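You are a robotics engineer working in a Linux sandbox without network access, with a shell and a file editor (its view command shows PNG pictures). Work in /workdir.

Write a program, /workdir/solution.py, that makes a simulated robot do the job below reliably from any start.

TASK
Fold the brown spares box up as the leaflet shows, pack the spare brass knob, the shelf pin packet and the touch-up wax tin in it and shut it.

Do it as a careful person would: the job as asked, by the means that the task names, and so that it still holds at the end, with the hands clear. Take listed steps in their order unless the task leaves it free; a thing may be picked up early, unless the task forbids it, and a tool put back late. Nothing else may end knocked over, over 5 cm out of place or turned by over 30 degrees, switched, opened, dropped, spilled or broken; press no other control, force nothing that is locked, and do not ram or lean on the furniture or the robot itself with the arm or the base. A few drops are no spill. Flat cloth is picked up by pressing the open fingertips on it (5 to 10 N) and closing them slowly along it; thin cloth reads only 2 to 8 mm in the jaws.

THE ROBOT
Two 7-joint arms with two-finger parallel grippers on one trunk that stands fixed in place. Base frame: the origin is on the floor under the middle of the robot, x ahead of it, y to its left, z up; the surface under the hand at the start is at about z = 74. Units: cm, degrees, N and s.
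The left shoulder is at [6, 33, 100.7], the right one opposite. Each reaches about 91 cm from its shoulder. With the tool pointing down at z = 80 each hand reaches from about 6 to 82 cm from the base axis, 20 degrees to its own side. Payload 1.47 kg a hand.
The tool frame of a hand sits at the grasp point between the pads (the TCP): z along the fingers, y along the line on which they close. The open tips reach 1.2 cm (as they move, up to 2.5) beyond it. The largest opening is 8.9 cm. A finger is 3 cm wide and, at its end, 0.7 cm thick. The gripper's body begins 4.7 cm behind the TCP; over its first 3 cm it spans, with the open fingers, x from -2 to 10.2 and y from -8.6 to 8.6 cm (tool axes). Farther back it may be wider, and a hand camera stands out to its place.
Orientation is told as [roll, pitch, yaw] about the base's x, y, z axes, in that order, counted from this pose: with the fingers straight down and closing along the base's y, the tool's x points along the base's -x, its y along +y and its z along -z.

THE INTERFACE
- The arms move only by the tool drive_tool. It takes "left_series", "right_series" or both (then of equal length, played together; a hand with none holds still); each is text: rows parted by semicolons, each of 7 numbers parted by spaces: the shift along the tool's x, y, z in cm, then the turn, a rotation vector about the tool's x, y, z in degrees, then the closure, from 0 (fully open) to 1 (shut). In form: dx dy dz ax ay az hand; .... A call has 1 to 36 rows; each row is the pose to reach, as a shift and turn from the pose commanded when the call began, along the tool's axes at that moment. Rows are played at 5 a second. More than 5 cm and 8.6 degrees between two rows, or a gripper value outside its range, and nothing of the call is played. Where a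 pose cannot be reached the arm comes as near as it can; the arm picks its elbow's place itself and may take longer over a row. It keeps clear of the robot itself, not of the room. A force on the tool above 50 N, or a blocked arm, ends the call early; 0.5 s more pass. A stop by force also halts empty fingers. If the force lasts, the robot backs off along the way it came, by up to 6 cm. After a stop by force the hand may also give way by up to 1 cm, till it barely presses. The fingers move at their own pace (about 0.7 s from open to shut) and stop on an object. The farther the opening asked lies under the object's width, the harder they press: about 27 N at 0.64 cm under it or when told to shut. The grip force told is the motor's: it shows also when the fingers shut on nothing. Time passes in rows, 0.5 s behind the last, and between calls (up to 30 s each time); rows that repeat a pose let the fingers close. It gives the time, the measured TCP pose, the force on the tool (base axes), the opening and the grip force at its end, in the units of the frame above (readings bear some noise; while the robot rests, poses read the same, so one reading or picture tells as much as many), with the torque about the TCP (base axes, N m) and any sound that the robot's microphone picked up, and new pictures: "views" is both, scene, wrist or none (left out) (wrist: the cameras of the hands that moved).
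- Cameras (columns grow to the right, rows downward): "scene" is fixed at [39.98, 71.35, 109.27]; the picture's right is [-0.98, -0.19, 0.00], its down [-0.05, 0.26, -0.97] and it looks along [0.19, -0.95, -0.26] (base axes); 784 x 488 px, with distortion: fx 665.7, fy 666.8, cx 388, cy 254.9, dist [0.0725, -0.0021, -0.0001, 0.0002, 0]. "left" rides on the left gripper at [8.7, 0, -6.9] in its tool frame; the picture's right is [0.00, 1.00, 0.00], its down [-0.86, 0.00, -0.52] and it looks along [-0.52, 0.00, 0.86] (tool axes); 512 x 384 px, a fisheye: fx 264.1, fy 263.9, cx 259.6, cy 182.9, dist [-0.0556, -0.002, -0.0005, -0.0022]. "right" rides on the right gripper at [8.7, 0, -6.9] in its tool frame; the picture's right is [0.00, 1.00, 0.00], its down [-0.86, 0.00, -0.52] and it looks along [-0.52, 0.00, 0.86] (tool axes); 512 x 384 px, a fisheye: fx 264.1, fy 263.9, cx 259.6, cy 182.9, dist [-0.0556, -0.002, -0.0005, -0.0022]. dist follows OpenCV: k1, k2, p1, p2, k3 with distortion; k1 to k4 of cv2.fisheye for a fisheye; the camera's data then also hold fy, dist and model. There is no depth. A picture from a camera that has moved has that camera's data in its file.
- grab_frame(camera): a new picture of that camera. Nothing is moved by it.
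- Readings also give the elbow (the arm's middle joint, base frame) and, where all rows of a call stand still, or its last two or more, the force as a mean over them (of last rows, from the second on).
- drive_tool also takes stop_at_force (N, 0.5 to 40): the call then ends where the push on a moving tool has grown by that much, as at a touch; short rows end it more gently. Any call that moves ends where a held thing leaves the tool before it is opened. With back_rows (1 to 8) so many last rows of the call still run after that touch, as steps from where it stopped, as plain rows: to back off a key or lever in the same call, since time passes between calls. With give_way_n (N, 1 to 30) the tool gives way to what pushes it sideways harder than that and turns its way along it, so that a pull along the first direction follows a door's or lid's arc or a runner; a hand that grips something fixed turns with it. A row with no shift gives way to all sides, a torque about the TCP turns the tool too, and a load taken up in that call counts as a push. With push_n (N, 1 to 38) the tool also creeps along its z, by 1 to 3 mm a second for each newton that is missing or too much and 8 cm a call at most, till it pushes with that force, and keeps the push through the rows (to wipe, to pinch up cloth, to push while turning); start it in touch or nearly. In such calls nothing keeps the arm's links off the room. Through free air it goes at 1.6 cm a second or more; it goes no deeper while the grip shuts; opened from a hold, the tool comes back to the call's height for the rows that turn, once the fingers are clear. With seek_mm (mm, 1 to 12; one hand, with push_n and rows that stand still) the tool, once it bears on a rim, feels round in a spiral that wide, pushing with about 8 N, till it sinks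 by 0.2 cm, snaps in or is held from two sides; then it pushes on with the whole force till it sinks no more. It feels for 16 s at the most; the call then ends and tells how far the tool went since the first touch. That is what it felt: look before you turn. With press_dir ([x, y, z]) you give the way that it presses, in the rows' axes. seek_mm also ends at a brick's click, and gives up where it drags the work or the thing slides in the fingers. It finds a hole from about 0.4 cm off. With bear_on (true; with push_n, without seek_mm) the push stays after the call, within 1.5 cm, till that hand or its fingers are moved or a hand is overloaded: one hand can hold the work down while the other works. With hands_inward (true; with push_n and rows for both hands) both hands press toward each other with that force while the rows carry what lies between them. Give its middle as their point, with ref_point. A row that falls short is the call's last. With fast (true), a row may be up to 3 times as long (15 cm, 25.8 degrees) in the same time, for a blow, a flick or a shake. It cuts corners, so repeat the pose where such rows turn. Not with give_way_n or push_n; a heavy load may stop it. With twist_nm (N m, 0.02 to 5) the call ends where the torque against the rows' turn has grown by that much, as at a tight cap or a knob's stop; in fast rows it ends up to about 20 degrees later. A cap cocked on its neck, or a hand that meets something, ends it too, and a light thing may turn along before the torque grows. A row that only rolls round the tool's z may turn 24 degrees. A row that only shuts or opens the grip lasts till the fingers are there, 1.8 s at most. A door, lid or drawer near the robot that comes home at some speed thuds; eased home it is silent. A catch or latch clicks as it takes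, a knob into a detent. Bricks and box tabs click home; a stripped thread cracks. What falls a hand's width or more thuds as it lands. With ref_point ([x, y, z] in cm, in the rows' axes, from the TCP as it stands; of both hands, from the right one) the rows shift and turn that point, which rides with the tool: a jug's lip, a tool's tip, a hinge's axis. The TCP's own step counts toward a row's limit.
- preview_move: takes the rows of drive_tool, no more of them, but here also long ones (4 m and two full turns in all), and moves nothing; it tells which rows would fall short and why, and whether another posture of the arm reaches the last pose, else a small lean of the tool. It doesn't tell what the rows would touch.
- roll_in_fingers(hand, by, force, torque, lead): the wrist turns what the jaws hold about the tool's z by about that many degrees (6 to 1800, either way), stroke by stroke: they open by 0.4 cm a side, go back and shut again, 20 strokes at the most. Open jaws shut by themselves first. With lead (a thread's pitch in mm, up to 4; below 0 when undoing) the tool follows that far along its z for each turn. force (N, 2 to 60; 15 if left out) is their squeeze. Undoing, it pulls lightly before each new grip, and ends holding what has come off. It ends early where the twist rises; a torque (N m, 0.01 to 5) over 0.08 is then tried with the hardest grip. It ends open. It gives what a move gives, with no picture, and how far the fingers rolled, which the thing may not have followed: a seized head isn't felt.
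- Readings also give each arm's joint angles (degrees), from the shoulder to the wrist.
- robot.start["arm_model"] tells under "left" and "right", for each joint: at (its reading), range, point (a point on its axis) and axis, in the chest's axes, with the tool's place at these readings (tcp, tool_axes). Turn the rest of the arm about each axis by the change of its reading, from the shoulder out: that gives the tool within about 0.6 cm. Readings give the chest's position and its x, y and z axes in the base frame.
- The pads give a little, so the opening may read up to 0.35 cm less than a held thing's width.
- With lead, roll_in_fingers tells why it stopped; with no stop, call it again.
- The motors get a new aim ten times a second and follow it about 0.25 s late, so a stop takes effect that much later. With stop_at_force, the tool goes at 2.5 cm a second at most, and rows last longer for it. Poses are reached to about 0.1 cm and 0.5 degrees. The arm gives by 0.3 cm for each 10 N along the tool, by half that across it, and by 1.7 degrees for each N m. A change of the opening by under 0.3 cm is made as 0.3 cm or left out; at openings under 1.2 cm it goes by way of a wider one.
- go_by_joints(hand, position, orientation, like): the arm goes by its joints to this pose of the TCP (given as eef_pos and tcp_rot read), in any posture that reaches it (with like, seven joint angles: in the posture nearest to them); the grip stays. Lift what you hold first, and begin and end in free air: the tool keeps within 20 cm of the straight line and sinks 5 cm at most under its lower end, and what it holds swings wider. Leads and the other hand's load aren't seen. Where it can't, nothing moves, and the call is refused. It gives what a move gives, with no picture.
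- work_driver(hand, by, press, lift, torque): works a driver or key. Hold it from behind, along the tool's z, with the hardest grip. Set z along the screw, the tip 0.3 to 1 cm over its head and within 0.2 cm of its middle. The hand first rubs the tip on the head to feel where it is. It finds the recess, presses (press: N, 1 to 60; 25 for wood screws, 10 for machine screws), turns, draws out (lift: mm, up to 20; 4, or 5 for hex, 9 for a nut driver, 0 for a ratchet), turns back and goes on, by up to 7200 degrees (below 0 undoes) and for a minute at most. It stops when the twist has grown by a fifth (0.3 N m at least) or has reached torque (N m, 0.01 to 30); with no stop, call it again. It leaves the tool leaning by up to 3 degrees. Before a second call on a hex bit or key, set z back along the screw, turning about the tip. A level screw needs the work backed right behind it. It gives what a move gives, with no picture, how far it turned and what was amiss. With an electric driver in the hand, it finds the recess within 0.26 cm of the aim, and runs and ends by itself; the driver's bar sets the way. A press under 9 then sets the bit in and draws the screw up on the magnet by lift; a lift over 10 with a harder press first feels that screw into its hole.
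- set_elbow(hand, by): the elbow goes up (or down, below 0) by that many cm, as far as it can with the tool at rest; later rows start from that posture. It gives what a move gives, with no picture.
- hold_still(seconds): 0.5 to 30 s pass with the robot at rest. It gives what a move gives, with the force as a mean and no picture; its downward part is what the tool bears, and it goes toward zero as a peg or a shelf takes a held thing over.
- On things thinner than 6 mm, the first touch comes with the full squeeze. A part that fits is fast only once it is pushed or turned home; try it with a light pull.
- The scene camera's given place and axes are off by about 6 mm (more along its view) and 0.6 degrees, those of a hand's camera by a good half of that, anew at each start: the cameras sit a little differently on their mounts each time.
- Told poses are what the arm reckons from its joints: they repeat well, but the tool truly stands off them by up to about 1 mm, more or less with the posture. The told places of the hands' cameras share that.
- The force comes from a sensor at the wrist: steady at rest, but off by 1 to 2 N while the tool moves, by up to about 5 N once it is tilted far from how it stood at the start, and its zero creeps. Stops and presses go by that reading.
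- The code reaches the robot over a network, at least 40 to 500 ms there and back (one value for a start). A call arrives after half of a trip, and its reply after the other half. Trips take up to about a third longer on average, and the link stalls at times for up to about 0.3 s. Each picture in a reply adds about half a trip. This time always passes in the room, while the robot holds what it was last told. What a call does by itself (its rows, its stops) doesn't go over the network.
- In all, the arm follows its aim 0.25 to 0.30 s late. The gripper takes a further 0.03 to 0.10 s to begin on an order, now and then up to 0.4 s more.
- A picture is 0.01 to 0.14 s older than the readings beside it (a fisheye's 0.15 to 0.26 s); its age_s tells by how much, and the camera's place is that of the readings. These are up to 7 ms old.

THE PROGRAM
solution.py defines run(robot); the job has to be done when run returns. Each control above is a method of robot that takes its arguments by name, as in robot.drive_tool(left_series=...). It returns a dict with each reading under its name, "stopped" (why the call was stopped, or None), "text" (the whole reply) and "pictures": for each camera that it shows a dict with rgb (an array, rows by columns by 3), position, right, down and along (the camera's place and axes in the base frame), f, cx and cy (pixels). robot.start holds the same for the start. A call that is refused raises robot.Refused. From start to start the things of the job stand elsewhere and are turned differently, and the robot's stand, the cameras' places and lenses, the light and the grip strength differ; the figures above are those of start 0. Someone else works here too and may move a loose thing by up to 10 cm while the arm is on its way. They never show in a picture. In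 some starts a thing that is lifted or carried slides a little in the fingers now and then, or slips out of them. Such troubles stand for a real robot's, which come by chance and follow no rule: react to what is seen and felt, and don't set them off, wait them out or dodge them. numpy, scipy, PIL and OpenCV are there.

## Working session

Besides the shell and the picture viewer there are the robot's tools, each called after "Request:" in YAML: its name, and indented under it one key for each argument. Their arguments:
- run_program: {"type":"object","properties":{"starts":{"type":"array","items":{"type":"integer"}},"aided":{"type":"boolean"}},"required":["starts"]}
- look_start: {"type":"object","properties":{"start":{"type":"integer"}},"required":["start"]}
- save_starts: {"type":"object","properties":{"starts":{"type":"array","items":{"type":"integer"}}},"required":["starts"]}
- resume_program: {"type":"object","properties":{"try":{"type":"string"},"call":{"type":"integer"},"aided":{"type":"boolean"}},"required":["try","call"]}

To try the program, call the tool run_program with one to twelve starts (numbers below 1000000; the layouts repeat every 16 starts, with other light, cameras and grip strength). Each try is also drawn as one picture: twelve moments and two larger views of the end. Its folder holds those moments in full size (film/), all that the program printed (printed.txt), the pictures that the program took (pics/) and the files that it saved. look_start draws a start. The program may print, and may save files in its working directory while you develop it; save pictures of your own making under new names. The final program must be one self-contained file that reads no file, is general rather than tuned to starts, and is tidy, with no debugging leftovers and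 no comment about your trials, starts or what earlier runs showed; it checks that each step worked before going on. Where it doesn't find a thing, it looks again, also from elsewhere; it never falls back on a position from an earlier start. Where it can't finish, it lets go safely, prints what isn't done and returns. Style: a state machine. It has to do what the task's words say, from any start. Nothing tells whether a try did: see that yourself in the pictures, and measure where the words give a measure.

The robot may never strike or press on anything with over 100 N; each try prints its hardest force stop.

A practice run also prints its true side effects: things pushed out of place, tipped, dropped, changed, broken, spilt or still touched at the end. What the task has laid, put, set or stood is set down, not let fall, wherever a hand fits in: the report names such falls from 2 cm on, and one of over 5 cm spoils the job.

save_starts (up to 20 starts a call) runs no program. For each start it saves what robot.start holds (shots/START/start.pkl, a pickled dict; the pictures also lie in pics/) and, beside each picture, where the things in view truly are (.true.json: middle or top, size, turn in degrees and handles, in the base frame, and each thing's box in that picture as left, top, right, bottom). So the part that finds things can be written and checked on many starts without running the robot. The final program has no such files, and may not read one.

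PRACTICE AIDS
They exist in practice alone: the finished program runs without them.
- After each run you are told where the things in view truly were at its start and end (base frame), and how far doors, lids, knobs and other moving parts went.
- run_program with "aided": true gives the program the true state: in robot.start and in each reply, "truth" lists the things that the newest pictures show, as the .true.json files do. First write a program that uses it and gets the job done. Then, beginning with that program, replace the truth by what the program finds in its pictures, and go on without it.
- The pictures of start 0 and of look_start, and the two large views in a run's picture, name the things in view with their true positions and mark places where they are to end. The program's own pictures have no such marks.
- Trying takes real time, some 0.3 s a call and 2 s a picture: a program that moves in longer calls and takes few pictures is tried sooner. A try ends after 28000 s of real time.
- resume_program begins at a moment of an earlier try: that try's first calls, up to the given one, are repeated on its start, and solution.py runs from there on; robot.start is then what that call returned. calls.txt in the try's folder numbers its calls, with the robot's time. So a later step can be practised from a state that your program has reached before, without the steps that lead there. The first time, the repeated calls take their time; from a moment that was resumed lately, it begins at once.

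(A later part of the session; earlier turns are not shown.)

View /workdir/runs/036_start8/film.png

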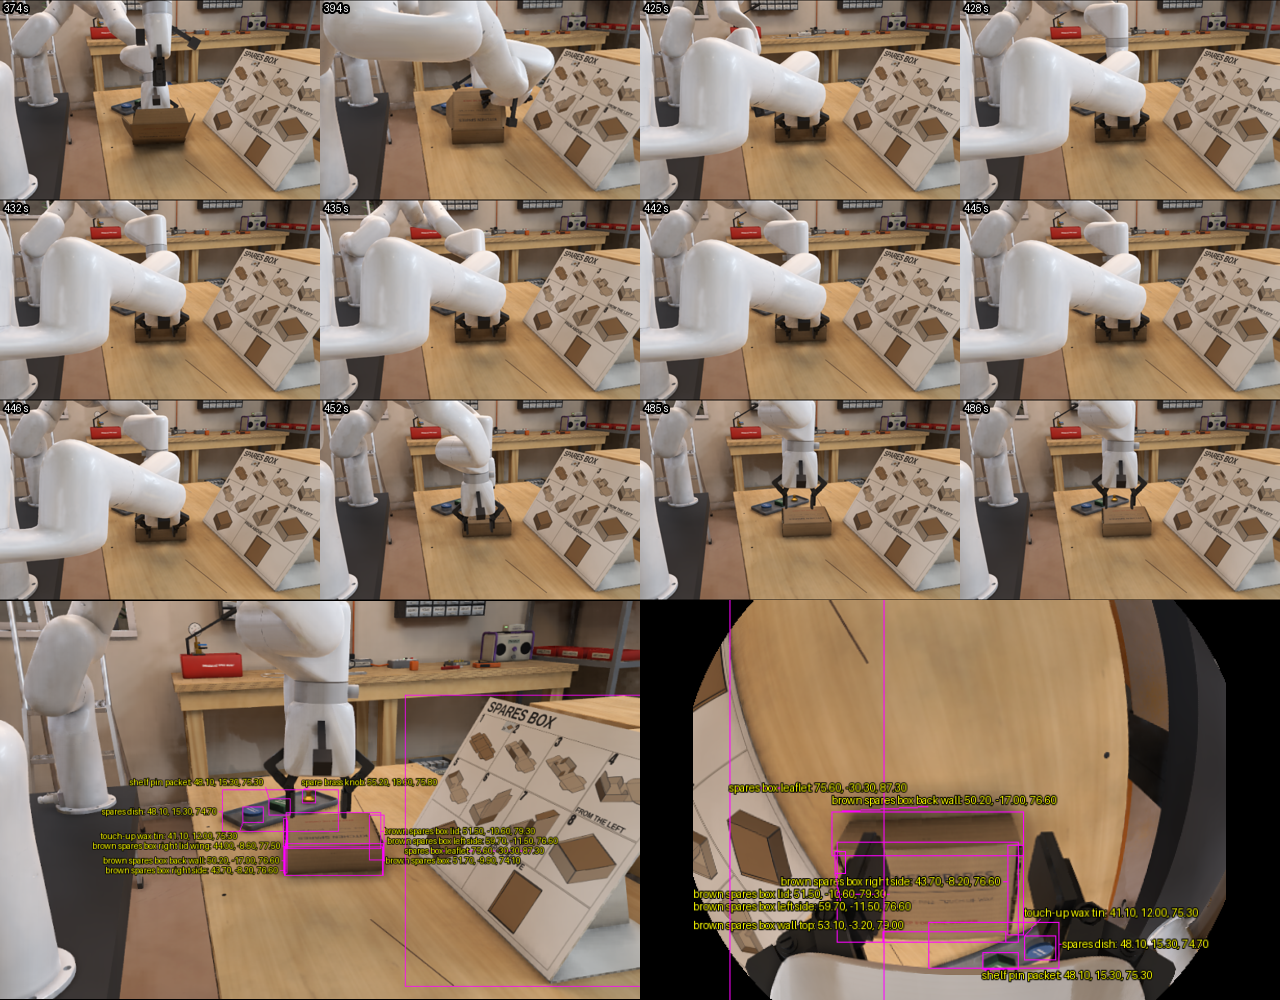

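```bash
cd /workdir; ls; wc dev/*.py
```

```text
dev
mk.sh
pics
runs
shots
solution.py
start0
v
   25   182  1312 dev/base0.py
  102   865  6090 dev/base1.py
  112  1088  7215 dev/base2.py
   37    76  1671 dev/cam.py
   28    69  1614 dev/kin.py
  159  1944 12054 dev/steps.py
  159  1944 12054 dev/steps_v1.py
   15    56  1081 dev/t.py
   23   111  1734 dev/top.py
    3    13   205 dev/x.py
  663  6348 45030 total
```

```bash
cd /workdir; cat dev/base2.py; cat dev/steps.py
```

```text
import numpy as np, cv2, pickle
from scipy.spatial.transform import Rotation as Rot
np.set_printoptions(precision=2, suppress=True)
R0 = np.diag([-1., 1., -1.])
HANDS = ('left', 'right')
OPEN = 8.88
def rpy2R(a): return Rot.from_euler('xyz', a, degrees=True).as_matrix() @ R0
def R2rpy(R): return Rot.from_matrix(R @ R0).as_euler('xyz', degrees=True)
def rot(ax, deg): return Rot.from_euler(ax, deg, degrees=True).as_matrix()
def tipz(gap): return 1.2 + np.sqrt(5.5**2 - (3.5465 - (8.88 - gap) / 2)**2) - 4.2039
def clos(gap): return float(np.clip(np.interp(gap, [0, 0.8, 2.21, 4.4, 6.69, 8.88], [1, .9, .75, .5, .25, 0]), 0, 1))
def cosd(a): return np.cos(np.radians(a))
def sind(a): return np.sin(np.radians(a))
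def tand(a): return np.tan(np.radians(a))
def ori(yaw=0, rx=0, ry=0): return rot('y', ry) @ rot('x', rx) @ rot('z', yaw + 180) @ R0
def split(R, h):
    z = R[:, 2]; ax = np.cross([0, 0, -1.], z); n = np.linalg.norm(ax)
    sw = ax / max(n, 1e-9) * np.arctan2(n, -z[2])
    Rz = Rot.from_rotvec(-sw).as_matrix() @ R @ R0
    lo = -45 if h == 'left' else -315
    return np.array([*np.degrees(sw[:2]), (np.degrees(np.arctan2(Rz[1, 0], Rz[0, 0])) - lo) % 360 + lo])
def join(a): return Rot.from_rotvec([a[0], a[1], 0], degrees=True).as_matrix() @ rot('z', a[2]) @ R0
def f2(v): return '(' + ' '.join('%.2f' % x for x in v) + ')'
def f1(v): return '(' + ' '.join('%.1f' % x for x in v) + ')'
class Bot:
    def __init__(s, robot):
        s.r = robot; s.last = robot.start; s.cmd = {}; s.gap = {}; s.zero = {h: np.zeros(3) for h in HANDS}; s.T = {}
        for h in HANDS:
            s.cmd[h] = s.meas(h); s.gap[h] = s.last[h + '_finger_gap']
        s.o = np.zeros(3); s.B = np.eye(3)
    def frame(s, c, yaw): s.o = np.array([c[0], c[1], 74.]); s.B = rot('z', yaw); s.yaw = yaw
    def meas(s, h): return np.array(s.last[h + '_eef_pos']), rpy2R(s.last[h + '_tcp_rot'])
    def F(s, h): return s.B.T @ (np.array(s.last[h + '_ft_force']) - s.zero[h])
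    def tare(s, h): s.zero[h] = np.array(s.last[h + '_ft_force'])
    def pose(s, tip, Rb, gap=0, side=0, xo=0, yo=0):
        R = s.B @ Rb
        return (s.o + s.B @ np.array(tip, float) - R @ np.array([xo, side * max(gap, 0) / 2 + yo, tipz(max(gap, 0))]), R, gap)
    def tip(s, h, side=0, xo=0, yo=0):
        p, R = s.meas(h); g = s.last[h + '_finger_gap']
        return s.B.T @ (p + R @ np.array([xo, side * g / 2 + yo, tipz(g)]) - s.o)
    def dense(s, h, way, step, astep):
        p0, Ra = s.cmd[h]; g0 = s.gap[h]; out = []; a0 = split(Ra, h)
        for p, R, g in way:
            a = split(R, h)
            n = int(max(1, np.ceil(np.linalg.norm(p - p0) / step), np.ceil(np.linalg.norm(a - a0) / astep)))
            while max(Rot.from_matrix(join(a0 + (a - a0) * k / n).T @ join(a0 + (a - a0) * (k + 1) / n)).magnitude() for k in range(n)) > np.radians(8.3): n += 1
            out += [(p0 + (p - p0) * k / n, join(a0 + (a - a0) * k / n), g0 + (g - g0) * k / n) for k in range(1, n + 1)]
            p0, a0, g0 = p, a, g
        return out
    def go(s, left=None, right=None, step=3.5, astep=8., views='none', free=False, **kw):
        ways = {h: s.dense(h, w if isinstance(w, list) else [w], step, astep) for h, w in (('left', left), ('right', right)) if w is not None}
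        n = max(len(w) for w in ways.values())
        for w in ways.values(): w += [w[-1]] * (n - len(w))
        i = 0
        while i < n:
            j = min(n, i + 36); args = {}
            while any(Rot.from_matrix(s.cmd[h][1].T @ x[1]).magnitude() > 2.9 for h, w in ways.items() for x in w[i:j]): j -= 1
            for h, w in ways.items():
                p0, Ra = s.cmd[h]
                args[h + '_series'] = ';'.join(' '.join('%.4f' % v for v in [*(Ra.T @ (p - p0)), *Rot.from_matrix(Ra.T @ R).as_rotvec(degrees=True), clos(g)]) for p, R, g in w[i:j])
            s.last = s.r.drive_tool(**args, views=views if j == n else 'none', **kw)
            ex = [l for l in s.extra() if l.strip()]
            if any('click' in l or 'short' in l or 'thud' in l for l in ex): print('  >>', ex)
            for h, w in ways.items():
                s.cmd[h] = w[j - 1][:2]; s.gap[h] = w[j - 1][2]
                if s.last['stopped']: s.cmd[h] = s.meas(h)
                elif free and np.linalg.norm(s.meas(h)[0] - s.cmd[h][0]) > 0.7 and j == n: print('OFF', h, s.meas(h)[0] - s.cmd[h][0], f1(s.F(h)))
            if s.last['stopped'] and 'left the tool' in s.last['stopped']:
                i += max(1, int(s.last['stopped'].split('row ')[1].split()[0].strip(':')) - 1); print('  (left)', end=' '); continue
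            if s.last['stopped']:
                if 'stop_at_force' not in kw: print('STOPPED', s.last['stopped'])
                break
            i = j
        if free:
            for h in ways: s.cmd[h] = s.meas(h); s.tare(h)
        return s.last
    def wait(s, t): s.last = s.r.hold_still(seconds=t)
    def extra(s): return [l for l in s.last['text'].split('\n') if not l.startswith(('left_', 'right_', 'chest', 'clock', 'left joints', 'right joints'))]
def sync(b, h):
    p, R = b.meas(h); f = R.T @ (np.array(b.last[h + '_ft_force']) - b.zero[h])
    b.cmd[h] = (p - R @ (f * [0.018, 0.018, 0.035]), b.cmd[h][1])
def push(b, h, d, force, way=None, rows=5, **kw):
    p, R = b.cmd[h]; d = b.B @ np.array(d, float)
    b.go(**{h: way or [(p, R, b.gap[h])] * rows}, push_n=force, press_dir=list(R.T @ d / np.linalg.norm(d)), **kw); sync(b, h)
def hold(b, h, force=15):
    push(b, h, [0, 0, -1], force * 0.4, bear_on=True); f0 = b.F(h); k = 1.5
    for i in range(2):
        f = b.F(h); push(b, h, [0, 0, -1], force, [shift(b, h, [f[0] * k / 22, f[1] * k / 22, 0])] * 5, bear_on=True); k = 1
    print('hold', h, f1(f0), f1(f), f1(b.F(h)))
def shift(b, h, d, gap=None): p, R = b.cmd[h]; return (p + b.B @ np.array(d, float), R, b.gap[h] if gap is None else gap)
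def rise(b, h, z=12, gap=None): b.go(**{h: shift(b, h, [0, 0, max(0.1, z - b.tip(h)[2])], gap)}, free=True)
def holdat(b, h, xy, R, force=20, z=0.3):
    b.go(**{h: b.pose([*xy, 12], R, 0)}, free=True); b.go(**{h: b.pose([*xy, z + 0.53 * np.sqrt(1 - R[2, 2]**2) + 0.4], R, 0)}, step=2); hold(b, h, force)
def look(b, *names, cams=('scene',), fr=False):
    out = {}; box = ''
    ab = lambda n: ''.join(w[0] for w in n.replace('brown spares box ', '').split()).upper()
    for c in cams:
        r = b.r.grab_frame(camera=c)
        for t in r.get('truth', []):
            b.T[t['name']] = t
            if 'now' in t: out[ab(t['name'])] = round(t['now'])
            if t['name'] == 'brown spares box':
                box = ' box=%s %s %s' % (t['centre'], t['yaw'], t['tilt'])
                if fr: b.frame(t['centre'], t['yaw'] % 360)
    return ' '.join(f'{k}={v}' for k, v in sorted(out.items()) if k in names or not names) + box
def fing(Rb, d):
    """side index of the finger that lies toward box direction d"""
    return 1 if Rb[:, 1] @ np.array(d, float) > 0 else -1
def joints(b, h, pose, j7):
    p, R, g = pose
    b.last = b.r.go_by_joints(hand=h, position=list(map(float, p)), orientation=list(map(float, R2rpy(R))), like=[-10, 35, 35, 110, -10, 50, j7])
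    b.cmd[h] = b.meas(h); b.tare(h); print('joints', h, b.last[h + '_joint angles'], b.last['stopped'])
def fold_side(b, h, sx, R, y, a0=25, top=132):
    f = fing(R, [sx, 0, 0]); zl = 1.5 * abs(R[2, 0])
    def P(a):
        if a < 85: x = 8.15 + 4.82 * cosd(a) + 0.15 * sind(a); z = max(0.6, 4.82 * sind(a) - 1.4)
        else: r = 3.8; x = 8.15 + r * cosd(a) + 0.15 * sind(a); z = 0.15 + r * sind(a) - 0.15 * cosd(a)
        return b.pose([sx * x, y, z + zl], R, OPEN, f)
    b.go(**{h: b.pose([sx * 13.6, y, 7], R, OPEN, f)}, free=True)
    b.go(**{h: b.pose([sx * 13.6, y, 0.6 + zl], R, OPEN, f)}, step=2)
    b.go(**{h: [P(a) for a in np.linspace(a0, top, 14)]}, step=1.0)
    print('side', sx, f1(b.F(h)), look(b, 'RS', 'LS'))
    push(b, h, [-sx * 0.35, 0, -0.94], 10, rows=25); print(f1(b.F(h)), f2(b.tip(h, f)), look(b, 'RS', 'LS', 'RFE', 'LFE', 'RBE', 'LBE'))
    b.go(**{h: [P(a) for a in np.linspace(top, 65, 6)] + [b.pose([sx * 11, y, 7], R, OPEN, f)]}, step=1.5, free=True)
def fold_ear(b, h, sx, sy, R, top=150):
    f = fing(R, [-sx, 0, 0]); r = 4.0 if sy < 0 else 3.7; z = 2.0
    def P(a):
        x = 8.2 - r * sind(a) + 0.15 * cosd(a) + 1.2 * np.clip((90 - a) / 30, 0, 1); y = 6.82 + r * cosd(a) + 0.15 * sind(a) + 1.5
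        g = min(OPEN, np.interp(a, [0, 105, 120, 180], [20, 10.5, 8.4, 8.4]) - x)
        if a < 105: g = min(OPEN, np.interp(a, [60, 105], [14, 10.5]) - x)
        return b.pose([sx * x, sy * y, z], R, g, f)
    b.go(**{h: b.pose([sx * 12.0, sy * (8.32 + r), 7.5], R, OPEN, f)}, free=True)
    b.go(**{h: b.pose([sx * 12.0, sy * (8.32 + r), z], R, OPEN, f)}, step=2)
    nm = ('R' if sx > 0 else 'L') + ('B' if sy > 0 else 'F') + 'E'; sd = nm[0] + 'S'
    b.go(**{h: [P(a) for a in [*np.linspace(0, 105, 9), *np.linspace(108, top, 9)]]}, step=1.0)
    print(nm, f1(b.F(h)), b.last[h + '_finger_gap'], b.last[h + '_gripper_force'], look(b, nm, sd)); b.wait(5)
    y = sy * (6.82 + r * cosd(top) + 1.6)
    b.go(**{h: [b.pose([sx * 8.2, y, z], R, 7.5, -f), b.pose([sx * 8.2, y, 4.0], R, 7.5, -f), b.pose([sx * 9.6, y, 7.5], R, OPEN, -f)]}, step=1.0)
    print(nm, look(b, nm, sd))
FR = ('FW', 'WT', 'IW', 'RS', 'LS', 'RFE', 'LFE')
def lift_front(b):
    h = 'left'; L = 10.23
    def P(y, z, lean=0): return b.pose([0, y, z], ori(90, lean), 0, xo=1.5)
    st = lambda *a: print(*a, f1(b.F(h)), f2(b.tip(h, xo=1.5)), look(b, *FR, cams=('scene', 'right')))
    b.go(left=P(-18.2, 8), free=True); b.go(left=P(-18.2, 0.6), free=True); b.go(left=[P(-18.2, -0.05), P(-17.25, -0.05)], step=0.3); st('at')
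    push(b, h, [0, 1, 0], 6); st('pushed')
    for z0, z1, l0, l1 in ((0, 1.0, 0, 10), (1.0, 2.1, 10, 35)):
        base = b.cmd[h][0] - P(-7.17 - np.sqrt(L * L - z0 * z0), z0, l0)[0]; base[2] = 0
        way = [P(-7.17 - np.sqrt(L * L - z * z), z, l) for z, l in zip(np.linspace(z0, z1, 7)[1:], np.linspace(l0, l1, 7)[1:])]
        push(b, h, [0, 1, 0], 6, [(p + base, R, g) for p, R, g in way]); st(z1)
    def A(a):
        r = np.interp(a, [12, 15, 25, 45, 70, 90], [10.0, 9.0, 8.3, 8.2, 8.4, 8.6])
        return P(-7.17 - r * cosd(a) - 0.15 * sind(a), 0.15 + r * sind(a), np.interp(a, [12, 15], [40, 48]))
    for a0, a1 in ((12, 16), (16, 45), (45, 88)):
        b.go(left=[A(a) for a in np.linspace(a0, a1, 6)[1:]], step=0.7, astep=4); st(a1)
    b.go(left=[P(*chain(94, be, 3.7), 42) for be in (10, 22, 34, 45)], step=0.6); st('over')
    b.wait(5)
    b.go(left=[P(*chain(94, 15, 3.7), 42), A(80), A(65), P(-16, 8, 35)], step=1.5, free=True); st('rest')
def chain(f, beta, rho, wt=None):
    wt = min(90, beta * 0.65) if wt is None else wt; y, z = -7.17, 0.15
    for l, a in ((4.81, f), (0.67, f + wt), (rho, f + beta)): y -= l * cosd(a); z += l * sind(a)
    return y - 0.15 * sind(f + beta), z - 0.15 * cosd(f + beta)
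def hold_ears(b):
    h = 'right'; R = ori(90, -18)
    rise(b, h, 9); b.go(right=b.pose([0, 6.9, 9], R, OPEN), free=True); b.go(right=b.pose([0, 6.9, 6.2], R, OPEN), free=True)
    push(b, h, [0, 0, -1], 6, rows=8); print(f1(b.F(h)), f2(b.tip(h)), look(b, 'RBE', 'LBE', *FR))
    t = b.tip(h) - [0, 0, 0.55]
    b.go(right=b.pose([0, 6.9, t[2]], R, 7.9), step=0.2)
    push(b, h, [0, 0, -1], 10, rows=8, bear_on=True); print(f1(b.F(h)), f2(b.tip(h)), look(b, 'RBE', 'LBE', *FR))
def roll_front(b):
    h = 'left'
    def P(y, z, lean, gap):
        R = ori(0, lean); f = fing(R, [0, 1, 0]); return b.pose([0, y, z], R, gap, f, yo=0.3 * f)
    st = lambda *a: print(*a, f1(b.F(h)), f2(b.tip(h, fing(ori(0), [0, 1, 0]))), b.last['left_finger_gap'], b.last['left_gripper_force'], look(b, *FR, cams=('scene', 'right')))
    b.go(left=P(-17.5, 9, 32, 0), free=True); b.go(left=P(-16.5, 5, 32, 0), free=True)
    b.go(left=[P(*chain(f, 10, 2.9), 32, 0) for f in (35, 45, 55, 65)] + [P(*chain(82, 15, 3.5), 32, 6.5), P(*chain(88, 30, 3.8), 32, 6.5)], step=0.8); st('open')
    for f, beta, lean in ((90, 55, 28), (90, 78, 22), (88, 100, 15)):
        b.go(left=P(*chain(f, beta, 4.0), lean, 6.5), step=0.4, astep=3); st(f, beta)
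    for beta, lean in ((120, 8), (140, 4), (155, 0)):
        y, z = chain(90, beta, 4.0); y += 0.2; b.go(left=P(y, z, lean, y - 0.3 + 7.35), step=0.3, astep=3); st(beta)
EX = np.array([1., 0, 0])
def lidframe(bw, l):
    f = bw + l
    return np.array([0, 7.16 + 4.8 * cosd(bw), 0.15 + 4.8 * sind(bw)]), np.array([0, cosd(f), sind(f)]), np.array([0, -sind(f), cosd(f)])
def axes(x, z): return np.column_stack([x, np.cross(z, x), z])
BK = ('BW', 'L', 'LF', 'RLW', 'LLW')
def hold_tray(b):
    h = 'left'; R = ori(90, 20)
    b.go(left=b.pose([0, -2.5, 12], R, 7), free=True); b.go(left=b.pose([0, -2.5, 1.3], R, 7), step=2); hold(b, h, 25)
def lift_back(b):
    h = 'right'; L = 21.95
    def P(y, z, lean=0): return b.pose([0, y, z], ori(-90, -lean), 0, xo=1.5)
    st = lambda *a: print(*a, f1(b.F(h)), f2(b.tip(h, xo=1.5)), look(b, *BK))
    b.go(right=P(30.2, 10), free=True); b.go(right=P(30.2, 0.6), free=True); b.go(right=[P(30.2, -0.05), P(29.2, -0.05)], step=0.3)
    push(b, h, [0, -1, 0], 5); st('pushed')
    for z0, z1, l0, l1 in ((0, 1.0, 0, 10), (1.0, 2.1, 10, 35)):
        base = b.cmd[h][0] - P(7.16 + np.sqrt(L * L - z0 * z0), z0, l0)[0]; base[2] = 0
        way = [P(7.16 + np.sqrt(L * L - z * z), z, l) for z, l in zip(np.linspace(z0, z1, 7)[1:], np.linspace(l0, l1, 7)[1:])]
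        push(b, h, [0, -1, 0], 5, [(p + base, R, g) for p, R, g in way]); st(z1)
    def A(a):
        r = np.interp(a, [6, 8, 13, 30, 60], [21.7, 20.7, 19.5, 17.5, 16])
        return P(7.16 + r * cosd(a) + 0.15 * sind(a), 0.15 + r * sind(a), np.interp(a, [6, 8], [40, 48]))
    for a0, a1 in ((6, 8), (8, 30), (30, 70), (70, 98)):
        b.go(right=[A(a) for a in np.linspace(a0, a1, 8)[1:]], step=1.2, astep=4); st(a1)
    b.wait(5)
    b.go(right=[A(a) for a in np.linspace(98, 50, 8)], step=2); st('rest')
    b.go(right=[P(25, 13, 48), P(27, 24, 40)], free=True)
def twist_wing(b, sx, bw=57, top=105, lean=17):
    h = 'right'; o, u, n = lidframe(bw, 3)
    def P(a, gap, back=0, lam=lean):
        w = cosd(a) * sx * EX + sind(a) * n; z = -(cosd(lam) * u + sind(lam) * w); R = axes(sx * (sind(lam) * u - cosd(lam) * w), z)
        p, R, _ = b.pose(o + sx * 7.67 * EX + (9.4 + back) * u + 2.4 * w, R, 0)
        return p, R, gap
    st = lambda *a: print(*a, f1(b.F(h)), b.last['right_finger_gap'], b.last['right_gripper_force'], look(b, *BK))
    b.go(right=[P(0, OPEN, 9, 0), P(0, OPEN, 3)], free=True); b.go(right=P(0, OPEN), free=True); st('around'); print(b.last['right_joint angles'])
    b.go(right=[P(0, g) for g in (7, 5, 3, 1.5, 0, 0)] + [P(a, 0) for a in np.linspace(0, top, 22)[1:]]); st(top)
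    print(b.last['right_joint angles'])
    b.go(right=[P(a, 0) for a in np.linspace(top, 55, 8)[1:]] + [P(55, 3)] * 2 + [P(55, 3, 4), P(40, 3, 10, 0)], free=True); st('rest')
def twist_flap(b, top=98):
    h = 'right'
    def P(bw, a, gap, back=0):
        o, u, n = lidframe(bw, 3); w = cosd(a) * u + sind(a) * n
        p, R, _ = b.pose(o + 13.29 * u + (1.0 + back) * w, axes(-EX, -w), 0)
        return p, R, gap
    st = lambda *a: print(*a, f1(b.F(h)), b.last['right_finger_gap'], b.last['right_gripper_force'], look(b, *BK))
    b.go(right=P(55, 0, OPEN, 5), free=True); b.go(right=P(48, 0, OPEN), free=True); st('around')
    b.go(right=[P(48, 0, g) for g in (7, 5, 3, 1.5, 0, 0)]); st('grip')
    for a0, a1 in ((0, 30), (30, 70), (70, top)):
        b.go(right=[P(48 - a * 0.1, a, 0) for a in np.linspace(a0, a1, 8)[1:]]); st(a1)
    print(b.last['right_joint angles'])
    b.go(right=[P(48, a, 0) for a in np.linspace(top, 55, 8)[1:]] + [P(48, 55, 3)] * 2 + [P(48, 55, 3, 7)], free=True); st('rest')
def lid_hand(b, bw, l, s, lam, gap=OPEN, off=0, depth=2.5, xo=-1.5):
    """right hand: near finger's tip on the lid's back, far finger beside the far wing"""
    o, u, n = lidframe(bw, l); mu = np.degrees(np.arcsin(depth / (gap + 0.2)))
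    R = axes(np.array([0, cosd(lam), -sind(lam)]), cosd(mu) * np.array([0, -sind(lam), -cosd(lam)]) + sind(mu) * EX); f = fing(R, EX)
    return b.pose(o + s * u - (0.15 + off) * n - 2.2 * EX, R, gap, f, xo=xo, yo=0.2 * f)
def wing_hand(b, al, x, s=8.5, d=2.0):
    o, u, n = lidframe(90, 90 - al)
    return b.pose(o + s * u + d * n + x * EX, ori(0, 25, 12), 0, xo=-1.5)
def close_wings(b):
    st = lambda *a: print(*a, f1(b.F('left')), f1(b.F('right')), b.last['right_gripper_force'], look(b, *BK, 'RBE', 'LBE'))
    rise(b, 'left', 12, 0); R = ori(0, 28); f = fing(R, [0, 1, 0])
    b.go(left=[b.pose([-2, -10, 12], R, 0), b.pose([-2, -8.5, 4.5], R, 0, yo=0.53 * f)], free=True); b.go(left=b.pose([-2, -7.4, 4.5], R, 0, yo=0.53 * f), step=0.4)
    b.go(right=[lid_hand(b, 55, 0, 24, 35, off=3), lid_hand(b, 42, 0, 18, 50, off=3), lid_hand(b, 42, 0, 11.8, 50, off=2)], free=True); st('behind'); print(b.last['right_joint angles'])
    b.go(right=[lid_hand(b, 45 + 45 * t, 11 * t, 11.8 - 0.9 * t, 50) for t in np.linspace(0, 1, 8)], step=1.2); st('upright')
    b.go(right=[lid_hand(b, 90, l, s, min(50, 90 - l)) for l, s in zip(np.linspace(11, 44, 8), np.linspace(10.9, 10, 8))], step=0.8); st('over')
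    b.go(left=b.pose([-2, -9.5, 4.5], R, 0), step=0.5); st('let go')
    b.go(left=[b.pose([10, -12, 8], R, 0), wing_hand(b, 46, 12)], free=True); st('beside')
    b.go(left=[wing_hand(b, 46, x) for x in np.linspace(11, 7.55, 8)], right=[lid_hand(b, 90, 44, 10, 46, g) for g in np.linspace(OPEN, 5.7, 8)]); st('tucked')
    for a0, a1 in ((46, 36), (36, 25)):
        A = np.linspace(a0, a1, 7)[1:]
        b.go(left=[wing_hand(b, a, 7.55) for a in A], right=[lid_hand(b, 90, 90 - a, 10, a, 5.7) for a in A]); st(a1)
    b.go(left=wing_hand(b, 25, 11), right=lid_hand(b, 90, 65, 10, 25), step=1); st('released')
def tuck_flap(b, al=30):
    st = lambda *a: print(*a, f1(b.F('left')), f1(b.F('right')), b.last['left_gripper_force'], look(b, *BK, 'FW', 'RS', 'LS'))
    R = ori(-90, -28); P = lambda y, z: b.pose([0, y, z], R, 7, xo=1.5)
    b.go(right=[shift(b, 'right', [0, 3, 5]), P(11, 12), P(9.5, 4.2)], free=True); b.go(right=P(7.2, 4.2), step=0.4); st('backed')
    def V(al, lf, off=0, lift=0):
        o, u, n = lidframe(90, 90 - al); w = cosd(lf) * u + sind(lf) * n; m = cosd(lf) * n - sind(lf) * u
        p1 = o + 10.3 * u - (0.15 + lift) * n; p2 = o + 13.29 * u + 2.4 * w - 0.15 * m
        c = p1 - p2; g = np.linalg.norm(c); z = np.cross(c / g, EX); R = axes(EX, z)
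        return b.pose(p2 - off * z + 0.15 * z, R, g - 0.2, fing(R, -c), yo=0.1 * fing(R, -c))
    b.go(left=[shift(b, 'left', [0, -3, 8]), V(al, 45, 4, 1.5)], free=True); b.go(left=V(al, 45, 0.5, 1.5), free=True); st('over')
    b.go(left=[V(al - 4 * t, 45 + 62 * t, 0, 1.5 * (1 - t)) for t in np.linspace(0, 1, 12)], step=0.6); st('folded')
    b.go(left=[V(a, 107) for a in np.linspace(al - 4, 13, 10)], step=0.6); st('in')
    b.go(left=[V(13, 85), V(13, 85, 4)], step=1); st('free')
    R = ori(90, 0)
    b.go(left=b.pose([0, -5.8, 10.5], R, 0), free=True); b.go(left=b.pose([0, -5.8, 5.4], R, 0), step=0.6); st('down')
    push(b, 'left', [0, 0, -1], 15, rows=8); st('pressed', f2(b.tip('left')))
    b.go(left=shift(b, 'left', [0, 0, 3]), step=1); st('left off')
    b.go(right=P(9.5, 4.2), step=0.5); st('right off')
```

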